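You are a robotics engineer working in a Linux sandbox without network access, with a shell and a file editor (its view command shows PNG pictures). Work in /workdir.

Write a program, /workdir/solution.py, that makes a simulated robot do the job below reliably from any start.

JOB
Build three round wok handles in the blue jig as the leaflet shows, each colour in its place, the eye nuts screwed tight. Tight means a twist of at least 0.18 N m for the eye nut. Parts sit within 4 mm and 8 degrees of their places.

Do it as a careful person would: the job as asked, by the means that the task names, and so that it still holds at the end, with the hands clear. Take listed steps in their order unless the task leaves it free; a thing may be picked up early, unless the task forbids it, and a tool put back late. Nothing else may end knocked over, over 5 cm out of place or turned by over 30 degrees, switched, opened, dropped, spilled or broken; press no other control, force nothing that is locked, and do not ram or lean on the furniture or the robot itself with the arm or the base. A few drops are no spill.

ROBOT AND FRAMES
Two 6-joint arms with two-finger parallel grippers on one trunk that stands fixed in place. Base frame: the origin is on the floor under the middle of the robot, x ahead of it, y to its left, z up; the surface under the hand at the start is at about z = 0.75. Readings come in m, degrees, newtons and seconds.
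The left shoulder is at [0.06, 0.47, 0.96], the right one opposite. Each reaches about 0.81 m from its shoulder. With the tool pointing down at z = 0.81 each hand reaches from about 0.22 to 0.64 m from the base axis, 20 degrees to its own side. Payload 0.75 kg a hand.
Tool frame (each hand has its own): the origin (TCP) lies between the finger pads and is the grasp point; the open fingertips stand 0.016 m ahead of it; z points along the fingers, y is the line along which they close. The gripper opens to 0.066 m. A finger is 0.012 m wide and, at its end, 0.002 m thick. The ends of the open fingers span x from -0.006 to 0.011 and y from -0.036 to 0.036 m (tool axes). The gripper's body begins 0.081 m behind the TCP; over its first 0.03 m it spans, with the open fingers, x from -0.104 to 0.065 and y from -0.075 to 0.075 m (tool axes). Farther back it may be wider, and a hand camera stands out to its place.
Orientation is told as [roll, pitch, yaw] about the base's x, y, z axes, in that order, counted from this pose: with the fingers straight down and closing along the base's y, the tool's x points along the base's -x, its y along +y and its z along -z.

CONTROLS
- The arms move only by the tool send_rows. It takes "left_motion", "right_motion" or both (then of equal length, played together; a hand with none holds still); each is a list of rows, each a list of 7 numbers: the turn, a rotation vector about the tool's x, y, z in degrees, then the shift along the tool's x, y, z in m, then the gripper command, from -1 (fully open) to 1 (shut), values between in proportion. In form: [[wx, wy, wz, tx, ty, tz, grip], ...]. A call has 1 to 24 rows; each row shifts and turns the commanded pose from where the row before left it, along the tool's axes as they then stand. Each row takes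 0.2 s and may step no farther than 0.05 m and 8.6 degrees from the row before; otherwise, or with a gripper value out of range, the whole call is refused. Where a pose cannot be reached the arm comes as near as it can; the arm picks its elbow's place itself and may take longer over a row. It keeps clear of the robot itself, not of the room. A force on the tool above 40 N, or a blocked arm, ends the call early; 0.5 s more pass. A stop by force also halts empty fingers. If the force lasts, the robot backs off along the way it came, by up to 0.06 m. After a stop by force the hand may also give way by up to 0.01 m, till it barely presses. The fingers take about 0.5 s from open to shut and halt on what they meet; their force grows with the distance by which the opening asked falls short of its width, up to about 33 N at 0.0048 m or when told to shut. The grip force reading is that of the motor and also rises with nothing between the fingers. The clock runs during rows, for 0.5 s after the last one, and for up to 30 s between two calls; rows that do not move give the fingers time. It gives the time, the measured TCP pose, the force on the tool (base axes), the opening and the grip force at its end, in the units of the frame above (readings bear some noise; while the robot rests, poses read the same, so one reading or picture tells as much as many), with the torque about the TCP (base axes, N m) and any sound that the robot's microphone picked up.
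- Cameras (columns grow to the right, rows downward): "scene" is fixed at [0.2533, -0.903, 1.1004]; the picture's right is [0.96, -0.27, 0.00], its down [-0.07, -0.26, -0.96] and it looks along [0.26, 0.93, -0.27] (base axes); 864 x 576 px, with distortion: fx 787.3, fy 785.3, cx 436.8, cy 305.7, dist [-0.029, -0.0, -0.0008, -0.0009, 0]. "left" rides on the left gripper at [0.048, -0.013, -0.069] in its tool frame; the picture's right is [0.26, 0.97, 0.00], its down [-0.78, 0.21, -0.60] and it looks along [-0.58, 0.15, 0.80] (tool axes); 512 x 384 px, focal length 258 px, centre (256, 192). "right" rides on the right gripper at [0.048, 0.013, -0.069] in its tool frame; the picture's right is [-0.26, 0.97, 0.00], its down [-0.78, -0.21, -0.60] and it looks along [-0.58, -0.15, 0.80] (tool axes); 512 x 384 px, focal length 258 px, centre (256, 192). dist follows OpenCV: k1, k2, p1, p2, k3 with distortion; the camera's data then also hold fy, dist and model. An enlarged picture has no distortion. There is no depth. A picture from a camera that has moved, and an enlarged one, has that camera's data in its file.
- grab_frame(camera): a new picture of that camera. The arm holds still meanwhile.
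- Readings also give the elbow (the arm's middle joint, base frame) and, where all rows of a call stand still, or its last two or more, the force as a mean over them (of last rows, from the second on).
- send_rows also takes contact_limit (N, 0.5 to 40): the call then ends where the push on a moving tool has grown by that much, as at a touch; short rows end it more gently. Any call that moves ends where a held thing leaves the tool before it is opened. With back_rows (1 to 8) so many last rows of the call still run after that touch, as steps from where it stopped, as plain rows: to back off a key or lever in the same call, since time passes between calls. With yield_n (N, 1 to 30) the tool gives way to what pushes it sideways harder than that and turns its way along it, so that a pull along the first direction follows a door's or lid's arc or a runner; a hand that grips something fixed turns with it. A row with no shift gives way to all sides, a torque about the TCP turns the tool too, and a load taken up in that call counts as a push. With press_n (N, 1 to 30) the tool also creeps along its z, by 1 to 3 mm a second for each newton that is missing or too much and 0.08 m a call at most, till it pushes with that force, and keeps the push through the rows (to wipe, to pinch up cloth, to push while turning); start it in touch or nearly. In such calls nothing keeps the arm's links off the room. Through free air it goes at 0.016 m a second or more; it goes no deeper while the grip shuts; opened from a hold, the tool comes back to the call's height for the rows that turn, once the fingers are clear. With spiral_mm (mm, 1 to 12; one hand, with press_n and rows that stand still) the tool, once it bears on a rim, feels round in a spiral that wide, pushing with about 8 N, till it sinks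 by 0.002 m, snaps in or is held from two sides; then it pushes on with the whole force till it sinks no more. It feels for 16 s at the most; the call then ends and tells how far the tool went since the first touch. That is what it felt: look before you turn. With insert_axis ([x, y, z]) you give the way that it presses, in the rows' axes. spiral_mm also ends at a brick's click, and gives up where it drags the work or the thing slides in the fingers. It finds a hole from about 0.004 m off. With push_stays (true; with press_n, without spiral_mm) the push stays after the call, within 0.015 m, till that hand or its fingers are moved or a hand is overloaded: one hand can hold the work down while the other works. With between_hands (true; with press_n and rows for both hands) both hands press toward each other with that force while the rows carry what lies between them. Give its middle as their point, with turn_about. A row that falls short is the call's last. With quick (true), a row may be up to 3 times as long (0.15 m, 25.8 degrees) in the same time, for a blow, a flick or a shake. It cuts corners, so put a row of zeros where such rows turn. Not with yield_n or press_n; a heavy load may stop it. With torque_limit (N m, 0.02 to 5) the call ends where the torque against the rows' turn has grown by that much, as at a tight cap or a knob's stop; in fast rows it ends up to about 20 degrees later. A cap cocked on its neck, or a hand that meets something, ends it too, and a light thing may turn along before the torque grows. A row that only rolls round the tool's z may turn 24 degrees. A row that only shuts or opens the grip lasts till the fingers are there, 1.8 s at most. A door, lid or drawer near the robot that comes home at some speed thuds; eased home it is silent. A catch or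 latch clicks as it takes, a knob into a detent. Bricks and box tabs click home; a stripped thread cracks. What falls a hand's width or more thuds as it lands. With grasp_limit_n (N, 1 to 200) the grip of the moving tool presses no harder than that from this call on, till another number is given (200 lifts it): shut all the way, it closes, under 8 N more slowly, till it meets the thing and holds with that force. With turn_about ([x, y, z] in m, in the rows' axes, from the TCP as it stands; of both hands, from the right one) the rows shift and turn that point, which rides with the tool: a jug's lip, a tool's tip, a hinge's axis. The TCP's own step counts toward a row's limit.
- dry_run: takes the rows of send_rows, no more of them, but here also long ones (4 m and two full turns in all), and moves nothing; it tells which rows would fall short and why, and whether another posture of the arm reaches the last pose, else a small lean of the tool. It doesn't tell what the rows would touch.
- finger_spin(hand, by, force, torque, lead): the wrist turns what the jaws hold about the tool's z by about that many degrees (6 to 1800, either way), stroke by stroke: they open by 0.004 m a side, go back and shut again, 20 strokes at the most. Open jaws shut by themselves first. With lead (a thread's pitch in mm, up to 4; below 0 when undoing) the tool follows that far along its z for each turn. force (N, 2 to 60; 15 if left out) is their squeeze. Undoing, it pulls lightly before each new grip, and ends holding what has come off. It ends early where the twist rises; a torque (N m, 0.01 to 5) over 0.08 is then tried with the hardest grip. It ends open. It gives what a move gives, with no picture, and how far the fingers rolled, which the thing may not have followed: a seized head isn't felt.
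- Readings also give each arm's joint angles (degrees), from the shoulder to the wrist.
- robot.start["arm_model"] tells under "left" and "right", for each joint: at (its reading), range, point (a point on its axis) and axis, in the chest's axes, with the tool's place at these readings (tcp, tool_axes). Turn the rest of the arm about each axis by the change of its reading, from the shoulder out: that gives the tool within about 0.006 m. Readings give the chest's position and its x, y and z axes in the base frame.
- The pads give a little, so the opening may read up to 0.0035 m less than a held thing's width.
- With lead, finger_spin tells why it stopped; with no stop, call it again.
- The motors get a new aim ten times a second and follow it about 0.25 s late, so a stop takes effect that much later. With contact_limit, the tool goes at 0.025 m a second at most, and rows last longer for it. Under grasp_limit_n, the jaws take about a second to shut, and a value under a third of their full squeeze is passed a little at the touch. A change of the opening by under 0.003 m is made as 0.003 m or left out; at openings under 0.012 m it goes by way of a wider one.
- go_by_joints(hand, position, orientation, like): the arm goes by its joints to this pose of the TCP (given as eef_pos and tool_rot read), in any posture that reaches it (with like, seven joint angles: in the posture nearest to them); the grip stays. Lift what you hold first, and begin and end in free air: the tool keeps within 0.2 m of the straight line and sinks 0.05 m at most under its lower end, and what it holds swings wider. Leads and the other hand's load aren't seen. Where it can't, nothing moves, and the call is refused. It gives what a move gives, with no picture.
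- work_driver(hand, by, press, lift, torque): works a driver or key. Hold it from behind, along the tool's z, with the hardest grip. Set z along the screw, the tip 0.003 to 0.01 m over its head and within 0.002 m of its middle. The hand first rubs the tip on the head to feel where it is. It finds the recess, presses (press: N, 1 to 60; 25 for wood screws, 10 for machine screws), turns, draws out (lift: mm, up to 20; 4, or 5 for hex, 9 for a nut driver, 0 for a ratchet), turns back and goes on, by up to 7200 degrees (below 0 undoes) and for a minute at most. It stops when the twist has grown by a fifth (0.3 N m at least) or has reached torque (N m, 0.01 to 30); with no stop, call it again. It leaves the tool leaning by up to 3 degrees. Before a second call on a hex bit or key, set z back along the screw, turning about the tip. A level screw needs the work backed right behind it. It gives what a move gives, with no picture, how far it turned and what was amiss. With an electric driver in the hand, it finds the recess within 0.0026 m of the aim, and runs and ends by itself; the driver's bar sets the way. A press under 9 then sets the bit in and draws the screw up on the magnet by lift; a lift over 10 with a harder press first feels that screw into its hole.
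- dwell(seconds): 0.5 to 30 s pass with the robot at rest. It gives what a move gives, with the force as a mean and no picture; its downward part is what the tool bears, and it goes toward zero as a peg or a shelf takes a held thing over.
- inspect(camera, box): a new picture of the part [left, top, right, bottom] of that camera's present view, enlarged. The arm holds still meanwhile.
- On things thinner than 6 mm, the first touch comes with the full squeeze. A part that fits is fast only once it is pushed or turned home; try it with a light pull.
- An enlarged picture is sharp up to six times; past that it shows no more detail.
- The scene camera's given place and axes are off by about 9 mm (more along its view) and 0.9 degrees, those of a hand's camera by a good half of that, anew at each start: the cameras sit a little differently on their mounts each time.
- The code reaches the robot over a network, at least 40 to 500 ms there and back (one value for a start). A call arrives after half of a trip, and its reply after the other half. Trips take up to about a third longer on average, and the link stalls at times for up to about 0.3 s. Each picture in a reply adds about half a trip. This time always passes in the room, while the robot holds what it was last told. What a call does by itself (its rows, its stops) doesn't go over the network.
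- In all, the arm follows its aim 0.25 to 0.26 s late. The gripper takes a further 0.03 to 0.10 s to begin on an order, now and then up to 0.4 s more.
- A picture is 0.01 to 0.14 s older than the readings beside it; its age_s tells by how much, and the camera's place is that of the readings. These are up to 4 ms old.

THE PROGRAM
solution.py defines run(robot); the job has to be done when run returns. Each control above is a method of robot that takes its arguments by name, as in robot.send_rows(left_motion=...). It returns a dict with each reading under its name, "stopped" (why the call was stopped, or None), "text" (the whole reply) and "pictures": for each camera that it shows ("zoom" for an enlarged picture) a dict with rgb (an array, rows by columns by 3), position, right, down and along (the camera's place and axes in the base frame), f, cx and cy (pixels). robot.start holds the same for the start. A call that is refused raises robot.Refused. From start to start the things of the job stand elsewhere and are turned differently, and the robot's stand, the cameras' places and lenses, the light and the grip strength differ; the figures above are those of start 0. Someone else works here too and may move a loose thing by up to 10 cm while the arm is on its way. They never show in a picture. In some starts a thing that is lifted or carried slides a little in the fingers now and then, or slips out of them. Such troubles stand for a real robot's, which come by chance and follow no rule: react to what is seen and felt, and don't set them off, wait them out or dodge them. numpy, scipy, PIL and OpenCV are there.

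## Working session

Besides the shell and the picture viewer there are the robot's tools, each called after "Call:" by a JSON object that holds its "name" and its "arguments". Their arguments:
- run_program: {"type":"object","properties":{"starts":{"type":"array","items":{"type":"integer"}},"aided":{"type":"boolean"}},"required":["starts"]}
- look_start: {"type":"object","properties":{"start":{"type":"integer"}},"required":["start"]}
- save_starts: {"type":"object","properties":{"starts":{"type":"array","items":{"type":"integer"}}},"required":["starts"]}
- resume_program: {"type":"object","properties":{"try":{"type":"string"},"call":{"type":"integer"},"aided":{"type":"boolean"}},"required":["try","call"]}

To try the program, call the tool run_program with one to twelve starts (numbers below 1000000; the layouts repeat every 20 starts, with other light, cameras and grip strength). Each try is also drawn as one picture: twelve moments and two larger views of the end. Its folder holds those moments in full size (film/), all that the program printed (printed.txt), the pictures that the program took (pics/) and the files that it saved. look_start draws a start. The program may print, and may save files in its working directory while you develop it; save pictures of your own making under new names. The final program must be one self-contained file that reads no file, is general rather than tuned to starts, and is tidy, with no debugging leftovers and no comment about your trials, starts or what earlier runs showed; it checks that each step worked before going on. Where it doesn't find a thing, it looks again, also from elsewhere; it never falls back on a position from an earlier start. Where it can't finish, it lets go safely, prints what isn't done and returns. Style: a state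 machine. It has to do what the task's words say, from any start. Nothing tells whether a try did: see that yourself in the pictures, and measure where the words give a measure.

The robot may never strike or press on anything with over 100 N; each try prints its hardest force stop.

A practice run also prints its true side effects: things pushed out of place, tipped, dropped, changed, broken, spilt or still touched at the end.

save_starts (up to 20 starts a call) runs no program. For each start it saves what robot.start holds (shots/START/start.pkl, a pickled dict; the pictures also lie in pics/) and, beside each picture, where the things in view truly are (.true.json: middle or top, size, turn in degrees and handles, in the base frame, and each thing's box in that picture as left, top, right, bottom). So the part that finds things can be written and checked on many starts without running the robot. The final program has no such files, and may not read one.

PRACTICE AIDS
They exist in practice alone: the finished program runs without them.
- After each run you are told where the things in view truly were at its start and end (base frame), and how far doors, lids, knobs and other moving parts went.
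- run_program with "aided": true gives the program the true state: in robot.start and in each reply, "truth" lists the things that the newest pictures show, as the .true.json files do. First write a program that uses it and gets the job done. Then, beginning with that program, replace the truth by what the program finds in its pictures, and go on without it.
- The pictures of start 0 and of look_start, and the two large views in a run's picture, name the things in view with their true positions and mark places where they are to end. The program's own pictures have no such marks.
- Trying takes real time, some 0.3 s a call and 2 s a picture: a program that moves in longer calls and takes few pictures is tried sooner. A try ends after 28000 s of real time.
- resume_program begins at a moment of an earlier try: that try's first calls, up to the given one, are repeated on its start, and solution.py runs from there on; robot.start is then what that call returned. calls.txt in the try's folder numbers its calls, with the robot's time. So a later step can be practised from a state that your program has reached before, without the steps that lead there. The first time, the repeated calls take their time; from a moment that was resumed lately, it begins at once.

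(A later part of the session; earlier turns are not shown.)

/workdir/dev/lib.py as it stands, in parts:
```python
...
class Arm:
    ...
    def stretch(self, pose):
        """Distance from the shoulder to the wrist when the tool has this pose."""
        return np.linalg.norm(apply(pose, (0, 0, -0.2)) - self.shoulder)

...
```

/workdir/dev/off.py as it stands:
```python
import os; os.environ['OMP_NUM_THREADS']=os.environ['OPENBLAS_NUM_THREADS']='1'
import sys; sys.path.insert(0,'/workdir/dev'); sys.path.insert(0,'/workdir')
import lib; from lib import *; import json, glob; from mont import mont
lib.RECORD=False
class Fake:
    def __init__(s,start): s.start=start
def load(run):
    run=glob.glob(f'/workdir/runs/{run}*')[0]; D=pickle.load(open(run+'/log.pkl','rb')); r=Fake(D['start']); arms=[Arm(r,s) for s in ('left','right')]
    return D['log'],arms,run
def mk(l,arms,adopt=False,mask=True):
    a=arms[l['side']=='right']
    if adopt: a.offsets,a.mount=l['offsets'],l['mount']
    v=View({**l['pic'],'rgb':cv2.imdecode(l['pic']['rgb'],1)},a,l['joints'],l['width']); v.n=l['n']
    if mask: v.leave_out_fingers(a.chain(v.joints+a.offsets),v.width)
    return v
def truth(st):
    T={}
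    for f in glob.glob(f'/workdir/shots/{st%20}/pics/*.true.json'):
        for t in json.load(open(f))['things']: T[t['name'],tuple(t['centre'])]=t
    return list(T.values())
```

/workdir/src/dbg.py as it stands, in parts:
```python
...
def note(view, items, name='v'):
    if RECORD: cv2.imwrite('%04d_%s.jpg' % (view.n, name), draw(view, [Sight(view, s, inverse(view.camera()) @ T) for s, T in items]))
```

Call:
{"name": "run_program", "arguments": {"starts": [0,2,4,5,6,7,8,9,10,11,12,13], "aided": true}}

```text
start 0: the program ran to its end; ended at 166 s after 74 calls; force stops 0; side effects: none; picture: runs/019_start0/film.png
truly, at the start (base frame, m): socket rod middle [0.623, 0.285, 0.834], turned -90.0 degrees; flame guard middle [0.521, 0.33, 0.756], turned -104.0 degrees; beech long grip middle [0.597, -0.258, 0.781], turned -105.0 degrees; red grip band middle [0.467, 0.146, 0.756], turned -98.0 degrees; green grip end middle [0.48, -0.403, 0.765], turned -107.0 degrees; socket rod middle [0.623, 0.225, 0.834], turned -90.0 degrees; flame guard middle [0.399, 0.179, 0.756], turned -61.0 degrees; green long grip middle [0.564, -0.418, 0.781], turned -58.0 degrees; white grip band middle [0.445, 0.338, 0.756], turned -80.0 degrees; black grip end middle [0.437, -0.272, 0.765], turned -103.0 degrees; socket rod middle [0.623, 0.165, 0.834], turned -90.0 degrees; flame guard middle [0.53, 0.192, 0.756], turned -102.0 degrees; black long grip middle [0.657, -0.11, 0.781], turned -70.0 degrees; yellow grip band middle [0.467, 0.201, 0.756], turned -92.0 degrees; beech grip end middle [0.626, -0.196, 0.765], turned -127.0 degrees; eye nut middle [0.369, -0.112, 0.77], turned -124.0 degrees
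truly, at the end (base frame, m): socket rod middle [0.623, 0.285, 0.834], turned -90.0 degrees; flame guard middle [0.521, 0.33, 0.756], turned -104.0 degrees; beech long grip middle [0.597, -0.258, 0.781], turned -105.0 degrees; red grip band middle [0.467, 0.146, 0.756], turned -98.0 degrees; green grip end middle [0.48, -0.403, 0.765], turned -107.0 degrees; socket rod middle [0.623, 0.225, 0.834], turned -90.0 degrees; flame guard middle [0.399, 0.179, 0.756], turned -61.0 degrees; green long grip middle [0.564, -0.418, 0.781], turned -58.0 degrees; white grip band middle [0.445, 0.338, 0.756], turned -80.0 degrees; black grip end middle [0.437, -0.272, 0.765], turned -103.0 degrees; socket rod middle [0.623, 0.165, 0.834], turned -90.0 degrees; flame guard middle [0.53, 0.192, 0.756], turned -102.0 degrees; black long grip middle [0.657, -0.11, 0.781], turned -70.0 degrees; yellow grip band middle [0.467, 0.201, 0.756], turned -92.0 degrees; beech grip end middle [0.626, -0.196, 0.765], turned -127.0 degrees; eye nut middle [0.369, -0.112, 0.77], turned -124.0 degrees

start 2: the program ran to its end; ended at 153 s after 75 calls; force stops 0; side effects: none; picture: runs/019_start2/film.png
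truly, at the start (base frame, m): socket rod middle [0.623, 0.285, 0.834], turned -90.0 degrees; flame guard middle [0.554, 0.341, 0.756], turned -87.0 degrees; beech long grip middle [0.598, -0.297, 0.781], turned -122.0 degrees; red grip band middle [0.355, 0.055, 0.756], turned -101.0 degrees; green grip end middle [0.413, -0.387, 0.765], turned -61.0 degrees; socket rod middle [0.623, 0.225, 0.834], turned -90.0 degrees; flame guard middle [0.537, 0.258, 0.756], turned -103.0 degrees; green long grip middle [0.627, -0.399, 0.781], turned -78.0 degrees; white grip band middle [0.466, 0.292, 0.756], turned -77.0 degrees; black grip end middle [0.535, -0.301, 0.765], turned -69.0 degrees; socket rod middle [0.623, 0.165, 0.834], turned -90.0 degrees; flame guard middle [0.605, 0.05, 0.756], turned -117.0 degrees; black long grip middle [0.632, -0.203, 0.781], turned -80.0 degrees; yellow grip band middle [0.443, 0.144, 0.756], turned -107.0 degrees; beech grip end middle [0.427, -0.112, 0.765], turned -81.0 degrees; eye nut middle [0.363, -0.177, 0.77], turned -57.0 degrees
truly, at the end (base frame, m): socket rod middle [0.623, 0.285, 0.834], turned -90.0 degrees; flame guard middle [0.554, 0.341, 0.756], turned -87.0 degrees; beech long grip middle [0.598, -0.297, 0.781], turned -122.0 degrees; red grip band middle [0.355, 0.055, 0.756], turned -101.0 degrees; green grip end middle [0.413, -0.387, 0.765], turned -61.0 degrees; socket rod middle [0.623, 0.225, 0.834], turned -90.0 degrees; flame guard middle [0.537, 0.258, 0.756], turned -103.0 degrees; green long grip middle [0.627, -0.399, 0.781], turned -78.0 degrees; white grip band middle [0.466, 0.292, 0.756], turned -77.0 degrees; black grip end middle [0.535, -0.301, 0.765], turned -69.0 degrees; socket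 rod middle [0.623, 0.165, 0.834], turned -90.0 degrees; flame guard middle [0.605, 0.05, 0.756], turned -117.0 degrees; black long grip middle [0.632, -0.203, 0.781], turned -80.0 degrees; yellow grip band middle [0.443, 0.144, 0.756], turned -107.0 degrees; beech grip end middle [0.427, -0.112, 0.765], turned -81.0 degrees; eye nut middle [0.363, -0.177, 0.77], turned -57.0 degrees

start 4: the program ran to its end; ended at 158 s after 75 calls; force stops 0; side effects: none; picture: runs/019_start4/film.png
truly, at the start (base frame, m): socket rod middle [0.623, 0.285, 0.834], turned -90.0 degrees; flame guard middle [0.557, 0.342, 0.756], turned -69.0 degrees; beech long grip middle [0.605, -0.276, 0.781], turned -119.0 degrees; red grip band middle [0.349, 0.079, 0.756], turned -128.0 degrees; green grip end middle [0.543, -0.358, 0.765], turned -106.0 degrees; socket rod middle [0.623, 0.225, 0.834], turned -90.0 degrees; flame guard middle [0.527, 0.216, 0.756], turned -84.0 degrees; green long grip middle [0.721, -0.309, 0.781], turned -107.0 degrees; white grip band middle [0.396, 0.156, 0.756], turned -65.0 degrees; black grip end middle [0.549, -0.291, 0.765], turned -75.0 degrees; socket rod middle [0.623, 0.165, 0.834], turned -90.0 degrees; flame guard middle [0.578, 0.088, 0.756], turned -68.0 degrees; black long grip middle [0.638, -0.17, 0.781], turned -121.0 degrees; yellow grip band middle [0.35, 0.232, 0.756], turned -75.0 degrees; beech grip end middle [0.595, -0.093, 0.765], turned -124.0 degrees; eye nut middle [0.48, -0.238, 0.77], turned -104.0 degrees
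truly, at the end (base frame, m): socket rod middle [0.623, 0.285, 0.834], turned -90.0 degrees; flame guard middle [0.557, 0.342, 0.756], turned -69.0 degrees; beech long grip middle [0.605, -0.276, 0.781], turned -119.0 degrees; red grip band middle [0.349, 0.079, 0.756], turned -128.0 degrees; green grip end middle [0.543, -0.358, 0.765], turned -106.0 degrees; socket rod middle [0.623, 0.225, 0.834], turned -90.0 degrees; flame guard middle [0.527, 0.216, 0.756], turned -84.0 degrees; green long grip middle [0.721, -0.309, 0.781], turned -107.0 degrees; white grip band middle [0.396, 0.156, 0.756], turned -65.0 degrees; black grip end middle [0.549, -0.291, 0.765], turned -75.0 degrees; socket rod middle [0.623, 0.165, 0.834], turned -90.0 degrees; flame guard middle [0.578, 0.088, 0.756], turned -68.0 degrees; black long grip middle [0.638, -0.17, 0.781], turned -121.0 degrees; yellow grip band middle [0.35, 0.232, 0.756], turned -75.0 degrees; beech grip end middle [0.595, -0.093, 0.765], turned -124.0 degrees; eye nut middle [0.48, -0.238, 0.77], turned -104.0 degrees

start 5: the program ran to its end; ended at 159 s after 72 calls; force stops 0; side effects: none; picture: runs/019_start5/film.png
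truly, at the start (base frame, m): socket rod middle [0.623, 0.285, 0.834], turned -90.0 degrees; flame guard middle [0.406, 0.245, 0.756], turned -115.0 degrees; beech long grip middle [0.587, -0.261, 0.781], turned -121.0 degrees; red grip band middle [0.368, 0.021, 0.756], turned -95.0 degrees; green grip end middle [0.516, -0.371, 0.765], turned -55.0 degrees; socket rod middle [0.623, 0.225, 0.834], turned -90.0 degrees; flame guard middle [0.543, 0.241, 0.756], turned -117.0 degrees; green long grip middle [0.709, -0.321, 0.781], turned -64.0 degrees; white grip band middle [0.45, 0.338, 0.756], turned -72.0 degrees; black grip end middle [0.456, -0.31, 0.765], turned -67.0 degrees; socket rod middle [0.623, 0.165, 0.834], turned -90.0 degrees; flame guard middle [0.401, 0.141, 0.756], turned -89.0 degrees; black long grip middle [0.642, -0.201, 0.781], turned -124.0 degrees; yellow grip band middle [0.544, 0.159, 0.756], turned -125.0 degrees; beech grip end middle [0.489, -0.236, 0.765], turned -98.0 degrees; eye nut middle [0.378, -0.152, 0.77], turned -124.0 degrees
truly, at the end (base frame, m): socket rod middle [0.623, 0.285, 0.834], turned -90.0 degrees; flame guard middle [0.406, 0.245, 0.756], turned -115.0 degrees; beech long grip middle [0.587, -0.261, 0.781], turned -121.0 degrees; red grip band middle [0.368, 0.021, 0.756], turned -95.0 degrees; green grip end middle [0.516, -0.371, 0.765], turned -55.0 degrees; socket rod middle [0.623, 0.225, 0.834], turned -90.0 degrees; flame guard middle [0.543, 0.241, 0.756], turned -117.0 degrees; green long grip middle [0.709, -0.321, 0.781], turned -64.0 degrees; white grip band middle [0.45, 0.338, 0.756], turned -72.0 degrees; black grip end middle [0.456, -0.31, 0.765], turned -67.0 degrees; socket rod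 middle [0.623, 0.165, 0.834], turned -90.0 degrees; flame guard middle [0.401, 0.141, 0.756], turned -89.0 degrees; black long grip middle [0.642, -0.201, 0.781], turned -124.0 degrees; yellow grip band middle [0.544, 0.159, 0.756], turned -125.0 degrees; beech grip end middle [0.489, -0.236, 0.765], turned -98.0 degrees; eye nut middle [0.378, -0.152, 0.77], turned -124.0 degrees

start 6: the program ran to its end; ended at 171 s after 74 calls; force stops 0; side effects: none; picture: runs/019_start6/film.png
truly, at the start (base frame, m): socket rod middle [0.623, 0.285, 0.834], turned -90.0 degrees; flame guard middle [0.529, 0.305, 0.756], turned -75.0 degrees; beech long grip middle [0.665, -0.222, 0.781], turned -103.0 degrees; red grip band middle [0.586, 0.046, 0.756], turned -58.0 degrees; green grip end middle [0.521, -0.405, 0.765], turned -106.0 degrees; socket rod middle [0.623, 0.225, 0.834], turned -90.0 degrees; flame guard middle [0.418, 0.096, 0.756], turned -96.0 degrees; green long grip middle [0.586, -0.394, 0.781], turned -117.0 degrees; white grip band middle [0.406, 0.255, 0.756], turned -74.0 degrees; black grip end middle [0.474, -0.203, 0.765], turned -66.0 degrees; socket rod middle [0.623, 0.165, 0.834], turned -90.0 degrees; flame guard middle [0.543, 0.19, 0.756], turned -56.0 degrees; black long grip middle [0.616, -0.204, 0.781], turned -93.0 degrees; yellow grip band middle [0.425, 0.18, 0.756], turned -104.0 degrees; beech grip end middle [0.54, -0.255, 0.765], turned -59.0 degrees; eye nut middle [0.379, -0.173, 0.77], turned -129.0 degrees
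truly, at the end (base frame, m): socket rod middle [0.623, 0.285, 0.834], turned -90.0 degrees; flame guard middle [0.529, 0.305, 0.756], turned -75.0 degrees; beech long grip middle [0.665, -0.222, 0.781], turned -103.0 degrees; red grip band middle [0.586, 0.046, 0.756], turned -58.0 degrees; green grip end middle [0.521, -0.405, 0.765], turned -106.0 degrees; socket rod middle [0.623, 0.225, 0.834], turned -90.0 degrees; flame guard middle [0.418, 0.096, 0.756], turned -96.0 degrees; green long grip middle [0.586, -0.394, 0.781], turned -117.0 degrees; white grip band middle [0.406, 0.255, 0.756], turned -74.0 degrees; black grip end middle [0.474, -0.203, 0.765], turned -66.0 degrees; socket rod middle [0.623, 0.165, 0.834], turned -90.0 degrees; flame guard middle [0.543, 0.19, 0.756], turned -56.0 degrees; black long grip middle [0.616, -0.204, 0.781], turned -93.0 degrees; yellow grip band middle [0.425, 0.18, 0.756], turned -104.0 degrees; beech grip end middle [0.54, -0.255, 0.765], turned -59.0 degrees; eye nut middle [0.379, -0.173, 0.77], turned -129.0 degrees

start 7: the program ran to its end; ended at 40 s after 26 calls; force stops 1, the hardest at 40 N; side effects: none; picture: runs/019_start7/film.png
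truly, at the start (base frame, m): socket rod middle [0.623, 0.285, 0.834], turned -90.0 degrees; flame guard middle [0.544, 0.333, 0.756], turned -101.0 degrees; beech long grip middle [0.589, -0.215, 0.781], turned -95.0 degrees; red grip band middle [0.435, 0.099, 0.756], turned -116.0 degrees; green grip end middle [0.416, -0.293, 0.765], turned -90.0 degrees; socket rod middle [0.623, 0.225, 0.834], turned -90.0 degrees; flame guard middle [0.552, 0.262, 0.756], turned -79.0 degrees; green long grip middle [0.713, -0.359, 0.781], turned -65.0 degrees; white grip band middle [0.399, 0.2, 0.756], turned -80.0 degrees; black grip end middle [0.537, -0.273, 0.765], turned -101.0 degrees; socket rod middle [0.623, 0.165, 0.834], turned -90.0 degrees; flame guard middle [0.562, 0.182, 0.756], turned -88.0 degrees; black long grip middle [0.586, -0.136, 0.781], turned -73.0 degrees; yellow grip band middle [0.578, 0.111, 0.756], turned -55.0 degrees; beech grip end middle [0.537, -0.213, 0.765], turned -102.0 degrees; eye nut middle [0.459, -0.216, 0.77], turned -60.0 degrees
truly, at the end (base frame, m): socket rod middle [0.623, 0.285, 0.834], turned -90.0 degrees; flame guard middle [0.544, 0.333, 0.756], turned -101.0 degrees; beech long grip middle [0.589, -0.215, 0.781], turned -95.0 degrees; red grip band middle [0.435, 0.099, 0.756], turned -116.0 degrees; green grip end middle [0.416, -0.293, 0.765], turned -90.0 degrees; socket rod middle [0.623, 0.225, 0.834], turned -90.0 degrees; flame guard middle [0.552, 0.262, 0.756], turned -79.0 degrees; green long grip middle [0.713, -0.359, 0.781], turned -65.0 degrees; white grip band middle [0.399, 0.2, 0.756], turned -80.0 degrees; black grip end middle [0.537, -0.273, 0.765], turned -101.0 degrees; socket rod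 middle [0.623, 0.165, 0.834], turned -90.0 degrees; flame guard middle [0.562, 0.182, 0.756], turned -88.0 degrees; black long grip middle [0.586, -0.136, 0.781], turned -73.0 degrees; yellow grip band middle [0.578, 0.111, 0.756], turned -55.0 degrees; beech grip end middle [0.537, -0.213, 0.765], turned -102.0 degrees; eye nut middle [0.459, -0.216, 0.77], turned -60.0 degrees

start 8: the program ran to its end; ended at 142 s after 72 calls; force stops 0; side effects: none; picture: runs/019_start8/film.png
truly, at the start (base frame, m): socket rod middle [0.623, 0.285, 0.834], turned -90.0 degrees; flame guard middle [0.532, 0.32, 0.756], turned -68.0 degrees; beech long grip middle [0.737, -0.236, 0.781], turned -95.0 degrees; red grip band middle [0.548, 0.159, 0.756], turned -69.0 degrees; green grip end middle [0.459, -0.343, 0.765], turned -100.0 degrees; socket rod middle [0.623, 0.225, 0.834], turned -90.0 degrees; flame guard middle [0.534, 0.232, 0.756], turned -76.0 degrees; green long grip middle [0.628, -0.378, 0.781], turned -59.0 degrees; white grip band middle [0.394, 0.249, 0.756], turned -51.0 degrees; black grip end middle [0.602, -0.316, 0.765], turned -95.0 degrees; socket rod middle [0.623, 0.165, 0.834], turned -90.0 degrees; flame guard middle [0.647, 0.095, 0.756], turned -74.0 degrees; black long grip middle [0.617, -0.204, 0.781], turned -116.0 degrees; yellow grip band middle [0.417, 0.196, 0.756], turned -88.0 degrees; beech grip end middle [0.593, -0.141, 0.765], turned -61.0 degrees; eye nut middle [0.35, -0.206, 0.77], turned -117.0 degrees
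truly, at the end (base frame, m): socket rod middle [0.623, 0.285, 0.834], turned -90.0 degrees; flame guard middle [0.532, 0.32, 0.756], turned -68.0 degrees; beech long grip middle [0.737, -0.236, 0.781], turned -95.0 degrees; red grip band middle [0.548, 0.159, 0.756], turned -69.0 degrees; green grip end middle [0.459, -0.343, 0.765], turned -100.0 degrees; socket rod middle [0.623, 0.225, 0.834], turned -90.0 degrees; flame guard middle [0.534, 0.232, 0.756], turned -76.0 degrees; green long grip middle [0.628, -0.378, 0.781], turned -59.0 degrees; white grip band middle [0.394, 0.249, 0.756], turned -51.0 degrees; black grip end middle [0.602, -0.316, 0.765], turned -95.0 degrees; socket rod middle [0.623, 0.165, 0.834], turned -90.0 degrees; flame guard middle [0.647, 0.095, 0.756], turned -74.0 degrees; black long grip middle [0.617, -0.204, 0.781], turned -116.0 degrees; yellow grip band middle [0.417, 0.196, 0.756], turned -88.0 degrees; beech grip end middle [0.593, -0.141, 0.765], turned -61.0 degrees; eye nut middle [0.35, -0.206, 0.77], turned -117.0 degrees

start 9: the program ran to its end; ended at 157 s after 73 calls; force stops 0; side effects: none; picture: runs/019_start9/film.png
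truly, at the start (base frame, m): socket rod middle [0.623, 0.285, 0.834], turned -90.0 degrees; flame guard middle [0.554, 0.32, 0.756], turned -87.0 degrees; beech long grip middle [0.633, -0.299, 0.781], turned -114.0 degrees; red grip band middle [0.373, 0.049, 0.756], turned -119.0 degrees; green grip end middle [0.539, -0.402, 0.765], turned -102.0 degrees; socket rod middle [0.623, 0.225, 0.834], turned -90.0 degrees; flame guard middle [0.552, 0.232, 0.756], turned -86.0 degrees; green long grip middle [0.666, -0.363, 0.781], turned -104.0 degrees; white grip band middle [0.412, 0.248, 0.756], turned -98.0 degrees; black grip end middle [0.563, -0.321, 0.765], turned -119.0 degrees; socket rod middle [0.623, 0.165, 0.834], turned -90.0 degrees; flame guard middle [0.614, 0.086, 0.756], turned -69.0 degrees; black long grip middle [0.61, -0.113, 0.781], turned -99.0 degrees; yellow grip band middle [0.438, 0.169, 0.756], turned -75.0 degrees; beech grip end middle [0.561, -0.194, 0.765], turned -62.0 degrees; eye nut middle [0.448, -0.224, 0.77], turned -98.0 degrees
truly, at the end (base frame, m): socket rod middle [0.623, 0.285, 0.834], turned -90.0 degrees; flame guard middle [0.554, 0.32, 0.756], turned -87.0 degrees; beech long grip middle [0.633, -0.299, 0.781], turned -114.0 degrees; red grip band middle [0.373, 0.049, 0.756], turned -119.0 degrees; green grip end middle [0.539, -0.402, 0.765], turned -102.0 degrees; socket rod middle [0.623, 0.225, 0.834], turned -90.0 degrees; flame guard middle [0.552, 0.232, 0.756], turned -86.0 degrees; green long grip middle [0.666, -0.363, 0.781], turned -104.0 degrees; white grip band middle [0.412, 0.248, 0.756], turned -98.0 degrees; black grip end middle [0.563, -0.321, 0.765], turned -119.0 degrees; socket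 rod middle [0.623, 0.165, 0.834], turned -90.0 degrees; flame guard middle [0.614, 0.086, 0.756], turned -69.0 degrees; black long grip middle [0.61, -0.113, 0.781], turned -99.0 degrees; yellow grip band middle [0.438, 0.169, 0.756], turned -75.0 degrees; beech grip end middle [0.561, -0.194, 0.765], turned -62.0 degrees; eye nut middle [0.448, -0.224, 0.77], turned -98.0 degrees

start 10: the program ran to its end; ended at 133 s after 72 calls; force stops 0; side effects: none; picture: runs/019_start10/film.png
truly, at the start (base frame, m): socket rod middle [0.623, 0.285, 0.834], turned -90.0 degrees; flame guard middle [0.405, 0.267, 0.756], turned -60.0 degrees; beech long grip middle [0.606, -0.339, 0.781], turned -81.0 degrees; red grip band middle [0.42, 0.15, 0.756], turned -106.0 degrees; green grip end middle [0.467, -0.367, 0.765], turned -93.0 degrees; socket rod middle [0.623, 0.225, 0.834], turned -90.0 degrees; flame guard middle [0.549, 0.238, 0.756], turned -109.0 degrees; green long grip middle [0.686, -0.278, 0.781], turned -84.0 degrees; white grip band middle [0.471, 0.274, 0.756], turned -89.0 degrees; black grip end middle [0.472, -0.212, 0.765], turned -69.0 degrees; socket rod middle [0.623, 0.165, 0.834], turned -90.0 degrees; flame guard middle [0.604, 0.075, 0.756], turned -97.0 degrees; black long grip middle [0.606, -0.209, 0.781], turned -68.0 degrees; yellow grip band middle [0.494, 0.173, 0.756], turned -109.0 degrees; beech grip end middle [0.589, -0.081, 0.765], turned -97.0 degrees; eye nut middle [0.372, -0.145, 0.77], turned -117.0 degrees
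truly, at the end (base frame, m): socket rod middle [0.623, 0.285, 0.834], turned -90.0 degrees; flame guard middle [0.405, 0.267, 0.756], turned -60.0 degrees; beech long grip middle [0.606, -0.339, 0.781], turned -81.0 degrees; red grip band middle [0.42, 0.15, 0.756], turned -106.0 degrees; green grip end middle [0.467, -0.367, 0.765], turned -93.0 degrees; socket rod middle [0.623, 0.225, 0.834], turned -90.0 degrees; flame guard middle [0.549, 0.238, 0.756], turned -109.0 degrees; green long grip middle [0.686, -0.278, 0.781], turned -84.0 degrees; white grip band middle [0.471, 0.274, 0.756], turned -89.0 degrees; black grip end middle [0.472, -0.212, 0.765], turned -69.0 degrees; socket rod middle [0.623, 0.165, 0.834], turned -90.0 degrees; flame guard middle [0.604, 0.075, 0.756], turned -97.0 degrees; black long grip middle [0.606, -0.209, 0.781], turned -68.0 degrees; yellow grip band middle [0.494, 0.173, 0.756], turned -109.0 degrees; beech grip end middle [0.589, -0.081, 0.765], turned -97.0 degrees; eye nut middle [0.372, -0.145, 0.77], turned -117.0 degrees

start 11: the program ran to its end; ended at 38 s after 24 calls; force stops 1, the hardest at 40 N; side effects: none; picture: runs/019_start11/film.png
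truly, at the start (base frame, m): socket rod middle [0.623, 0.285, 0.834], turned -90.0 degrees; flame guard middle [0.524, 0.281, 0.756], turned -100.0 degrees; beech long grip middle [0.666, -0.244, 0.781], turned -54.0 degrees; red grip band middle [0.446, 0.142, 0.756], turned -105.0 degrees; green grip end middle [0.474, -0.376, 0.765], turned -73.0 degrees; socket rod middle [0.623, 0.225, 0.834], turned -90.0 degrees; flame guard middle [0.527, 0.216, 0.756], turned -94.0 degrees; green long grip middle [0.721, -0.305, 0.781], turned -86.0 degrees; white grip band middle [0.368, 0.317, 0.756], turned -59.0 degrees; black grip end middle [0.457, -0.268, 0.765], turned -59.0 degrees; socket rod middle [0.623, 0.165, 0.834], turned -90.0 degrees; flame guard middle [0.527, 0.146, 0.756], turned -108.0 degrees; black long grip middle [0.579, -0.135, 0.781], turned -88.0 degrees; yellow grip band middle [0.392, 0.173, 0.756], turned -72.0 degrees; beech grip end middle [0.517, -0.22, 0.765], turned -115.0 degrees; eye nut middle [0.414, -0.097, 0.77], turned -81.0 degrees
truly, at the end (base frame, m): socket rod middle [0.623, 0.285, 0.834], turned -90.0 degrees; flame guard middle [0.524, 0.281, 0.756], turned -100.0 degrees; beech long grip middle [0.666, -0.244, 0.781], turned -54.0 degrees; red grip band middle [0.446, 0.142, 0.756], turned -105.0 degrees; green grip end middle [0.474, -0.376, 0.765], turned -73.0 degrees; socket rod middle [0.623, 0.225, 0.834], turned -90.0 degrees; flame guard middle [0.527, 0.216, 0.756], turned -94.0 degrees; green long grip middle [0.721, -0.305, 0.781], turned -86.0 degrees; white grip band middle [0.368, 0.317, 0.756], turned -59.0 degrees; black grip end middle [0.457, -0.268, 0.765], turned -59.0 degrees; socket rod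 middle [0.623, 0.165, 0.834], turned -90.0 degrees; flame guard middle [0.527, 0.146, 0.756], turned -108.0 degrees; black long grip middle [0.579, -0.135, 0.781], turned -88.0 degrees; yellow grip band middle [0.392, 0.173, 0.756], turned -72.0 degrees; beech grip end middle [0.517, -0.22, 0.765], turned -115.0 degrees; eye nut middle [0.414, -0.097, 0.77], turned -81.0 degrees

start 12: the program ran to its end; ended at 132 s after 73 calls; force stops 0; side effects: none; picture: runs/019_start12/film.png
truly, at the start (base frame, m): socket rod middle [0.623, 0.185, 0.834], turned -90.0 degrees; flame guard middle [0.54, 0.193, 0.756], turned -60.0 degrees; beech long grip middle [0.72, -0.335, 0.781], turned -85.0 degrees; red grip band middle [0.571, -0.049, 0.756], turned -66.0 degrees; green grip end middle [0.599, -0.413, 0.765], turned -70.0 degrees; socket rod middle [0.623, 0.125, 0.834], turned -90.0 degrees; flame guard middle [0.546, 0.123, 0.756], turned -104.0 degrees; green long grip middle [0.633, -0.485, 0.781], turned -70.0 degrees; white grip band middle [0.46, 0.196, 0.756], turned -98.0 degrees; black grip end middle [0.459, -0.378, 0.765], turned -129.0 degrees; socket rod middle [0.623, 0.065, 0.834], turned -90.0 degrees; flame guard middle [0.552, 0.044, 0.756], turned -74.0 degrees; black long grip middle [0.727, -0.247, 0.781], turned -73.0 degrees; yellow grip band middle [0.418, -0.001, 0.756], turned -76.0 degrees; beech grip end middle [0.596, -0.34, 0.765], turned -112.0 degrees; eye nut middle [0.476, -0.299, 0.77], turned -71.0 degrees
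truly, at the end (base frame, m): socket rod middle [0.623, 0.185, 0.834], turned -90.0 degrees; flame guard middle [0.54, 0.193, 0.756], turned -60.0 degrees; beech long grip middle [0.72, -0.335, 0.781], turned -85.0 degrees; red grip band middle [0.571, -0.049, 0.756], turned -66.0 degrees; green grip end middle [0.599, -0.413, 0.765], turned -70.0 degrees; socket rod middle [0.623, 0.125, 0.834], turned -90.0 degrees; flame guard middle [0.546, 0.123, 0.756], turned -104.0 degrees; green long grip middle [0.633, -0.485, 0.781], turned -70.0 degrees; white grip band middle [0.46, 0.196, 0.756], turned -98.0 degrees; black grip end middle [0.459, -0.378, 0.765], turned -129.0 degrees; socket rod middle [0.623, 0.065, 0.834], turned -90.0 degrees; flame guard middle [0.552, 0.044, 0.756], turned -74.0 degrees; black long grip middle [0.727, -0.247, 0.781], turned -73.0 degrees; yellow grip band middle [0.418, -0.001, 0.756], turned -76.0 degrees; beech grip end middle [0.596, -0.34, 0.765], turned -112.0 degrees; eye nut middle [0.476, -0.299, 0.77], turned -71.0 degrees

start 13: the program ran to its end; ended at 168 s after 71 calls; force stops 0; side effects: none; picture: runs/019_start13/film.png
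truly, at the start (base frame, m): socket rod middle [0.623, 0.285, 0.834], turned -90.0 degrees; flame guard middle [0.515, 0.336, 0.756], turned -80.0 degrees; beech long grip middle [0.592, -0.264, 0.781], turned -70.0 degrees; red grip band middle [0.356, 0.119, 0.756], turned -90.0 degrees; green grip end middle [0.592, -0.361, 0.765], turned -81.0 degrees; socket rod middle [0.623, 0.225, 0.834], turned -90.0 degrees; flame guard middle [0.532, 0.23, 0.756], turned -75.0 degrees; green long grip middle [0.691, -0.334, 0.781], turned -116.0 degrees; white grip band middle [0.385, 0.176, 0.756], turned -104.0 degrees; black grip end middle [0.611, -0.207, 0.765], turned -56.0 degrees; socket rod middle [0.623, 0.165, 0.834], turned -90.0 degrees; flame guard middle [0.584, 0.099, 0.756], turned -90.0 degrees; black long grip middle [0.58, -0.129, 0.781], turned -92.0 degrees; yellow grip band middle [0.456, 0.164, 0.756], turned -60.0 degrees; beech grip end middle [0.53, -0.248, 0.765], turned -70.0 degrees; eye nut middle [0.408, -0.21, 0.77], turned -59.0 degrees
truly, at the end (base frame, m): socket rod middle [0.623, 0.285, 0.834], turned -90.0 degrees; flame guard middle [0.515, 0.336, 0.756], turned -80.0 degrees; beech long grip middle [0.592, -0.264, 0.781], turned -70.0 degrees; red grip band middle [0.356, 0.119, 0.756], turned -90.0 degrees; green grip end middle [0.592, -0.361, 0.765], turned -81.0 degrees; socket rod middle [0.623, 0.225, 0.834], turned -90.0 degrees; flame guard middle [0.532, 0.23, 0.756], turned -75.0 degrees; green long grip middle [0.691, -0.334, 0.781], turned -116.0 degrees; white grip band middle [0.385, 0.176, 0.756], turned -104.0 degrees; black grip end middle [0.611, -0.207, 0.765], turned -56.0 degrees; socket rod middle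 [0.623, 0.165, 0.834], turned -90.0 degrees; flame guard middle [0.584, 0.099, 0.756], turned -90.0 degrees; black long grip middle [0.58, -0.129, 0.781], turned -92.0 degrees; yellow grip band middle [0.456, 0.164, 0.756], turned -60.0 degrees; beech grip end middle [0.53, -0.248, 0.765], turned -70.0 degrees; eye nut middle [0.408, -0.21, 0.77], turned -59.0 degrees
```

```bash
cd /workdir; for s in 0 2 4 5 6 7 8 9 10 11 12 13; do echo "== $s"; grep -v -e study_f -e survey runs/019_start$s/out.txt | cut -c1-260 | tail -7; done
```

```text
== 0
[9]   mount [ 3.13  2.38 -8.6 ] [-0.2  -0.19 -0.07] [0.94 0.92 0.95 0.92]
[16]   mount [-4.26 -1.84 -0.69] [-0.09  0.14  0.22] [0.97 0.86 0.97 0.93]
[74]   calib [8, 10] [-3.73 20.02  0.05] [ 0.24 -1.58 -0.24  0.11  3.31  0.01  0.18 -0.42  0.17 -0.21  2.1  -1.73 -0.81] rms 0.5757279120847837
[74]   calib [7, 10] [-4.02 20.4   0.05] [ 0.27 -1.62 -0.3   0.18  3.37  0.04  0.16 -0.38  0.16 -0.2   2.1  -1.73 -0.8 ] rms 0.5359284688282674
[74] jig [502.57 -27.91 750.05] [0.  0.  0.6] 165.1 4.591739129
== 2
[9]   mount [-1.79  0.39  0.38] [-0.38 -0.44 -0.38] [0.95 0.96 0.94 0.88]
[16]   mount [-1.28  0.11 -6.47] [-0.   -0.34 -0.11] [0.96 0.87 0.96 0.93]
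[75]   calib [8, 11] [15.15 -0.26 -0.05] [ 0.34  0.1   0.06  0.01 -0.28 -0.93 -1.68  1.07  0.11  0.38 -2.71 -1.62  0.97] rms 0.6316198733443639
[75]   calib [8, 11] [15.01 -0.34 -0.05] [ 0.36  0.1   0.04  0.02 -0.25 -0.91 -1.67  1.09  0.13  0.36 -2.73 -1.59  0.97] rms 0.5883209965839643
[75] jig [500.03 -27.69 749.95] [0.   0.   0.11] 152.1 4.24006282
== 4
[9]   mount [-3.91  2.08 -0.05] [0.02 0.12 0.35] [0.94 0.87 0.96 0.95]
[16]   mount [2.07 0.28 7.24] [ 0.26  0.13 -0.04] [0.94 0.89 0.96 0.97]
[75]   calib [8, 10] [ 0.46 -0.39 -0.01] [ 1.94  0.42  0.17 -0.1  -0.02 -0.94  2.81  0.61  0.58 -0.1  -3.15  1.23 -0.18] rms 0.6827607394493986
[75]   calib [8, 10] [ 0.37 -0.43 -0.01] [ 1.94  0.42  0.19 -0.12 -0.03 -0.92  2.81  0.63  0.61 -0.14 -3.17  1.26 -0.16] rms 0.6800650531523827
[75] jig [497.62 -32.3  749.99] [ 0.    0.   -0.49] 157.2 4.340848719
== 5
[9]   mount [ 2.69 -1.81 -4.03] [ 0.26 -0.04  0.07] [0.98 0.93 0.97 0.96]
[16]   mount [3.46 1.47 2.6 ] [ 0.02  0.15 -0.13] [0.97 0.95 0.97 0.95]
[72]   calib [7, 8] [-12.3   -3.34  -0.03] [ 0.3  -0.37  0.15 -0.03  2.18  0.1   0.46  0.69  0.41 -0.24 -2.57  1.63  1.25] rms 0.4178742964940791
[72]   calib [7, 9] [-12.44  -3.41  -0.03] [ 0.3  -0.37  0.14 -0.03  2.19  0.1   0.47  0.7   0.43 -0.25 -2.57  1.64  1.28] rms 0.3973064320753372
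[72] jig [493.15 -33.42 749.97] [ 0.   0.  -0.3] 158.1 4.306359951
== 6
[9]   mount [-4.34 -1.03 -7.95] [-0.1  -0.15 -0.14] [0.91 0.87 0.98 0.95]
[16]   mount [-2.84 -1.74  1.65] [0.14 0.04 0.19] [0.94 0.94 0.98 0.97]
[74]   calib [8, 10] [14.98 12.05 -0.03] [-1.13  0.03  0.3  -0.33 -2.78  0.68 -0.89  0.1  -0.29  0.68  1.86 -3.2   0.04] rms 0.5751823034884678
[74]   calib [8, 11] [15.15 12.05 -0.01] [-1.11  0.05  0.31 -0.34 -2.82  0.67 -0.87  0.04 -0.28  0.64  1.93 -3.16 -0.09] rms 0.5674772182466931
[74] jig [504.18 -20.96 749.99] [0.   0.   0.76] 170.4 4.56457031
== 7
  File "solution.py", line 928, in glance
    self.travel(arm, pose)
    ~~~~~~~~~~~^^^^^^^^^^^
  File "solution.py", line 903, in travel
    raise Trouble("the %s arm stopped on its way: %s" % (arm.side, stopped))
<run_path>.Trouble: the left arm stopped on its way: stopped in row 4 (left hand): the force on the tool passed its limit at 40 N (the readings are from after the stop); the commanded pose is now the measured one

== 8
[9]   mount [-2.84  0.46  4.91] [ 0.04 -0.08 -0.31] [0.95 0.97 0.96 0.92]
[16]   mount [-1.6   1.51  0.22] [0.04 0.22 0.41] [0.98 0.96 0.98 0.95]
[72]   calib [7, 9] [ 0.74  5.11 -0.  ] [-2.72 -0.4   0.46 -1.12  2.31 -2.78  0.34 -2.   -0.23  0.08  3.48 -1.06  0.73] rms 0.6327581334036693
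[72]   calib [7, 10] [0.7  5.41 0.01] [-2.67 -0.46  0.4  -1.07  2.39 -2.76  0.32 -1.99 -0.25  0.1   3.48 -1.09  0.7 ] rms 0.4760914948726031
[72] jig [508.55 -34.24 750.01] [ 0.   0.  -0.7] 141.3 4.291214478
== 9
[9]   mount [ 0.89 -2.99 -0.07] [-0.13  0.34 -0.18] [0.96 0.87 0.96 0.93]
[16]   mount [ 1.88 -1.97 -5.07] [-0.06 -0.46  0.07] [0.92 0.9  0.96 0.92]
[73]   calib [8, 9] [  8.66 -11.73   0.  ] [-3.69  1.51 -0.11  0.2  -2.56 -2.92 -2.28 -0.55  0.25 -0.38  0.42 -0.16  0.71] rms 0.4196509011601858
[73]   calib [8, 10] [  8.78 -11.64   0.01] [-3.69  1.51 -0.11  0.19 -2.57 -2.91 -2.28 -0.57  0.23 -0.36  0.43 -0.19  0.7 ] rms 0.4023410658000459
[73] jig [501.39 -34.5  750.01] [ 0.    0.   -0.66] 156.0 4.025826885
== 10
[9]   mount [-2.97 -5.17 -9.6 ] [0.11 0.15 0.34] [0.94 0.8  0.96 0.96]
[16]   mount [-2.44  1.8  -1.79] [ 0.08  0.08 -0.47] [0.92 0.88 0.96 0.96]
[72]   calib [8, 9] [-18.16 -12.88  -0.03] [ 1.73  0.63  0.06  0.2  -0.47 -0.24 -1.67 -1.04  0.17 -0.2   1.74  2.77 -2.63] rms 0.5260645936149208
[72]   calib [7, 9] [-18.32 -12.74  -0.05] [ 1.73  0.64  0.09  0.18 -0.46 -0.22 -1.61 -1.03  0.17 -0.19  1.76  2.76 -2.61] rms 0.4971484951694821
[72] jig [493.12 -33.37 749.95] [ 0.    0.   -0.62] 133.0 4.002390617
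== 11
  File "solution.py", line 928, in glance
    self.travel(arm, pose)
    ~~~~~~~~~~~^^^^^^^^^^^
  File "solution.py", line 903, in travel
    raise Trouble("the %s arm stopped on its way: %s" % (arm.side, stopped))
<run_path>.Trouble: the left arm stopped on its way: stopped in row 6 (left hand): the force on the tool passed its limit at 40 N (the readings are from after the stop); the commanded pose is now the measured one

== 12
[9]   mount [ -5.67   1.27 -14.84] [-0.15 -0.11 -0.49] [0.97 0.9  0.96 0.9 ]
[16]   mount [-2.38  2.63 -1.73] [-0.5   0.24 -0.09] [0.98 0.9  0.95 0.89]
[73]   calib [5, 13] [-12.24   3.4    0.03] [ 0.84 -0.96 -0.28  0.19  2.5   1.55 -0.29 -1.3   0.03 -0.55  3.26  2.39 -2.78] rms 0.8719457731351715
[73]   calib [5, 15] [-11.72   5.03   0.08] [ 0.77 -1.11 -0.27  0.13  2.53  1.73 -0.34 -1.15 -0.04 -0.47  3.2   2.14 -2.57] rms 0.9721310048165004
[73] jig [ 494.1  -130.03  750.08] [0.   0.   0.05] 132.4 4.09445129
== 13
[9]   mount [ 8.43  7.02 -8.76] [-0.29 -0.04  0.42] [0.98 0.91 0.95 0.92]
[16]   mount [-2.17 -6.54 -1.47] [-0.07 -0.08 -0.02] [0.9  0.85 0.96 0.93]
[71]   calib [8, 9] [ -5.83 -25.68   0.05] [-0.27  1.2   0.47 -0.71 -0.24 -1.58 -0.25 -0.89 -0.01 -0.08 -0.88  3.03 -0.85] rms 0.4294970972204741
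[71]   calib [8, 8] [ -5.72 -25.74   0.05] [-0.24  1.19  0.45 -0.69 -0.22 -1.59 -0.25 -0.89 -0.03 -0.04 -0.9   2.99 -0.86] rms 0.3969221600203058
[71] jig [500.8  -39.66 750.05] [ 0.    0.   -0.96] 167.3 4.231959154
```

```bash
cd /workdir/dev && cat > t15.py <<'E'
from off import *
for r in ('019_start7','019_start11','019_start0'):
    log,arms,run=load(r); print(r)
    for l in log:
        if l['kind']=='call' and l['name']=='send_rows' and 17<l['n']<34 and 'left_motion' in l['kw']:
            R=l['r']; a=arms[0]; a.note(R); print(l['n'],len(l['kw']['left_motion']),R['left_eef_pos'],R['left_tool_rot'],R['left_wrist_force'],R['left_joint angles'],'%.3f'%a.stretch(a.pose), bool(R['stopped']))
            if R['stopped']: print(R['text'][:300]); print(np.array(l['kw']['left_motion'])*[1,1,1,1e3,1e3,1e3,1])
E
python3 t15.py
```

```text
019_start7
18 12 [0.3483, 0.3059, 0.9994] [0.1, 9.4, -10.3] [1.6, -0.7, 0.7] [28.0, 1.9, 0.0, 100.0, 2.8, 87.2, 17.2] 0.433 False
20 13 [0.4841, 0.32, 0.9941] [-0.5, 10.8, -32.9] [-15.7, 5.4, -8.8] [20.3, 26.5, 0.0, 65.8, -1.9, 98.4, -12.7] 0.539 False
22 15 [0.5893, 0.2816, 0.9799] [0.1, -5.0, -0.4] [22.9, -7.7, 7.5] [20.2, 43.0, 0.0, 39.4, -1.8, 93.0, 19.6] 0.588 False
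24 16 [0.5833, 0.204, 0.9822] [0.2, -10.2, -42.8] [-30.0, 15.5, -10.0] [26.0, 46.4, 0.0, 33.0, 2.7, 90.8, -16.6] 0.595 False
26 16 [0.5795, 0.2056, 0.973] [0.0, -9.5, -42.7] [-28.5, 12.8, -8.5] [26.0, 45.0, 0.0, 37.3, 2.7, 88.6, -16.6] 0.590 True
clock: 40.1
left_eef_pos: [0.5795, 0.2056, 0.973]
left_tool_rot: [0.0, -9.5, -42.7]
left_wrist_force: [-28.5, 12.8, -8.5]
left_moment: [-0.1, -0.34, 0.02]
left_gripper_width: 0.0659
left_grasp_force: 0.1
left_joint angles: [26.0, 45.0, 0.0, 37.3, 2.7, 88.6, -16.6]
left_elbow: [0.2879, 0.3579, 1.1299
[[ -0.24  -0.81   0.12   0.47  -0.59  -8.94  -1.  ]
 [ -0.01   0.    -0.06   2.86  -0.16  -0.51  -1.  ]
 [ -0.     0.     0.     1.44  -0.44  -0.26  -1.  ]
 [ -0.04   0.82  -1.     1.78  -6.41  -0.8   -1.  ]
 [ -0.08   1.7   -2.52   4.19 -14.07  -2.2   -1.  ]
 [ -0.11   2.4   -3.56   6.88 -19.61  -2.95  -1.  ]
 [ -0.12   2.75  -4.08   9.39 -21.93  -3.07  -1.  ]
 [ -0.09   2.4   -4.07  10.   -21.26  -4.46  -1.  ]
 [ -0.3    4.31  -3.55  10.28 -18.32  15.75  -1.  ]
 [ -0.11   1.7   -2.51   8.63 -12.09  -0.95  -1.  ]
 [ -0.04   0.64  -0.95   3.48  -4.44  -0.27  -1.  ]
 [  0.     0.     0.     0.     0.     0.    -1.  ]
 [  0.     0.     0.     0.     0.     0.    -1.  ]
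 [  0.     0.     0.     0.     0.     0.    -1.  ]
 [  0.     0.     0.     0.     0.     0.    -1.  ]
 [  0.19  -0.83   0.02   1.21   1.02  -7.68  -1.  ]]
019_start11
18 11 [0.3591, 0.3098, 0.9983] [0.1, 9.5, -10.3] [6.6, -3.4, 1.6] [26.7, 3.4, 0.0, 98.3, 2.5, 87.5, 16.0] 0.439 False
20 13 [0.49, 0.3208, 0.9921] [-0.4, 10.9, -33.1] [-7.9, 3.2, -4.1] [20.0, 27.8, 0.0, 64.0, -2.1, 99.0, -13.2] 0.543 False
22 15 [0.595, 0.2875, 0.9891] [-0.1, -5.5, -0.4] [-31.1, 10.4, -10.5] [19.4, 44.4, 0.0, 35.0, -1.6, 95.4, 18.7] 0.593 False
24 19 [0.593, 0.2865, 0.9817] [-0.1, -5.0, -1.0] [-29.1, 10.7, -10.3] [19.5, 43.8, 0.0, 37.4, -1.5, 94.0, 18.3] 0.590 True
clock: 37.5
left_eef_pos: [0.593, 0.2865, 0.9817]
left_tool_rot: [-0.1, -5.0, -1.0]
left_wrist_force: [-29.1, 10.7, -10.3]
left_moment: [-0.19, -0.25, -0.03]
left_gripper_width: 0.0661
left_grasp_force: 0.0
left_joint angles: [19.5, 43.8, 0.0, 37.4, -1.5, 94.0, 18.3]
left_elbow: [0.296, 0.386, 1.135
[[ 0.28 -0.8  -0.1   0.73  0.51 -8.5  -1.  ]
 [-0.   -0.   -0.    1.58  0.55 -0.15 -1.  ]
 [-0.   -0.   -0.    0.85  0.3  -0.08 -1.  ]
 [ 0.26 -0.18  1.21  0.64 -2.58  0.54 -1.  ]
 [ 0.48 -0.58  2.68  0.85 -4.71  1.54 -1.  ]
 [ 0.72 -0.86  4.    0.96 -7.07  2.35 -1.  ]
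 [ 0.89 -1.07  4.95  0.62 -8.76  3.   -1.  ]
 [ 0.99 -1.19  5.52 -0.09 -9.74  3.49 -1.  ]
 [ 1.02 -1.23  5.71 -0.99 -9.96  3.79 -1.  ]
 [ 0.99 -1.19  5.52 -1.83 -9.43  3.86 -1.  ]
 [ 0.89 -1.07  4.95 -2.37 -8.2   3.65 -1.  ]
 [ 0.72 -0.86  4.   -2.43 -6.4   3.09 -1.  ]
 [ 0.49 -0.53  2.68 -1.77 -4.13  2.63 -1.  ]
 [ 0.18 -0.2   0.98 -0.73 -1.47  0.89 -1.  ]
 [ 0.    0.    0.    0.    0.    0.   -1.  ]
 [ 0.    0.    0.    0.    0.    0.   -1.  ]
 [ 0.    0.    0.    0.    0.    0.   -1.  ]
 [ 0.    0.    0.    0.    0.    0.   -1.  ]
 [ 0.17  0.83 -0.18  2.15  0.95  8.31 -1.  ]]
019_start0
18 11 [0.358, 0.3048, 0.9907] [-0.2, 9.7, -10.1] [1.6, 0.4, -1.1] [27.2, 4.0, 0.0, 99.0, 3.0, 86.3, 16.6] 0.437 False
20 13 [0.4923, 0.3166, 0.9873] [-0.2, 10.1, -33.1] [-17.5, 6.6, -6.9] [20.4, 28.0, 0.0, 64.5, -2.0, 97.5, -12.8] 0.542 False
22 15 [0.5971, 0.2791, 0.9733] [0.2, -4.5, -0.3] [-6.2, 1.7, -1.5] [20.1, 47.1, 0.0, 32.9, -1.7, 95.9, 19.5] 0.595 False
24 19 [0.5806, 0.2108, 0.9478] [-0.2, -14.4, -42.8] [25.7, -11.8, 3.5] [24.9, 38.9, 0.0, 54.0, 4.7, 73.5, -18.7] 0.564 False
26 13 [0.4748, 0.1386, 0.9914] [0.4, 4.2, -21.0] [18.2, -13.3, 9.0] [38.3, 43.6, 0.0, 35.9, 0.9, 104.6, 17.5] 0.592 False
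28 16 [0.3545, 0.1495, 0.9889] [0.5, 10.0, -60.6] [-2.6, 2.9, -2.3] [48.6, 22.6, 0.0, 72.9, -2.5, 94.2, -12.0] 0.520 False
30 13 [0.3226, -0.0013, 0.9845] [0.3, 0.0, -42.6] [-12.5, 22.8, -9.2] [61.0, 41.3, 0.0, 41.4, -0.3, 97.4, 18.3] 0.585 False
32 16 [0.5137, 0.0895, 0.9638] [-0.9, -19.7, -56.4] [-10.3, 7.1, -3.6] [37.6, 37.3, 0.0, 54.8, 7.6, 69.7, -20.5] 0.563 False
```

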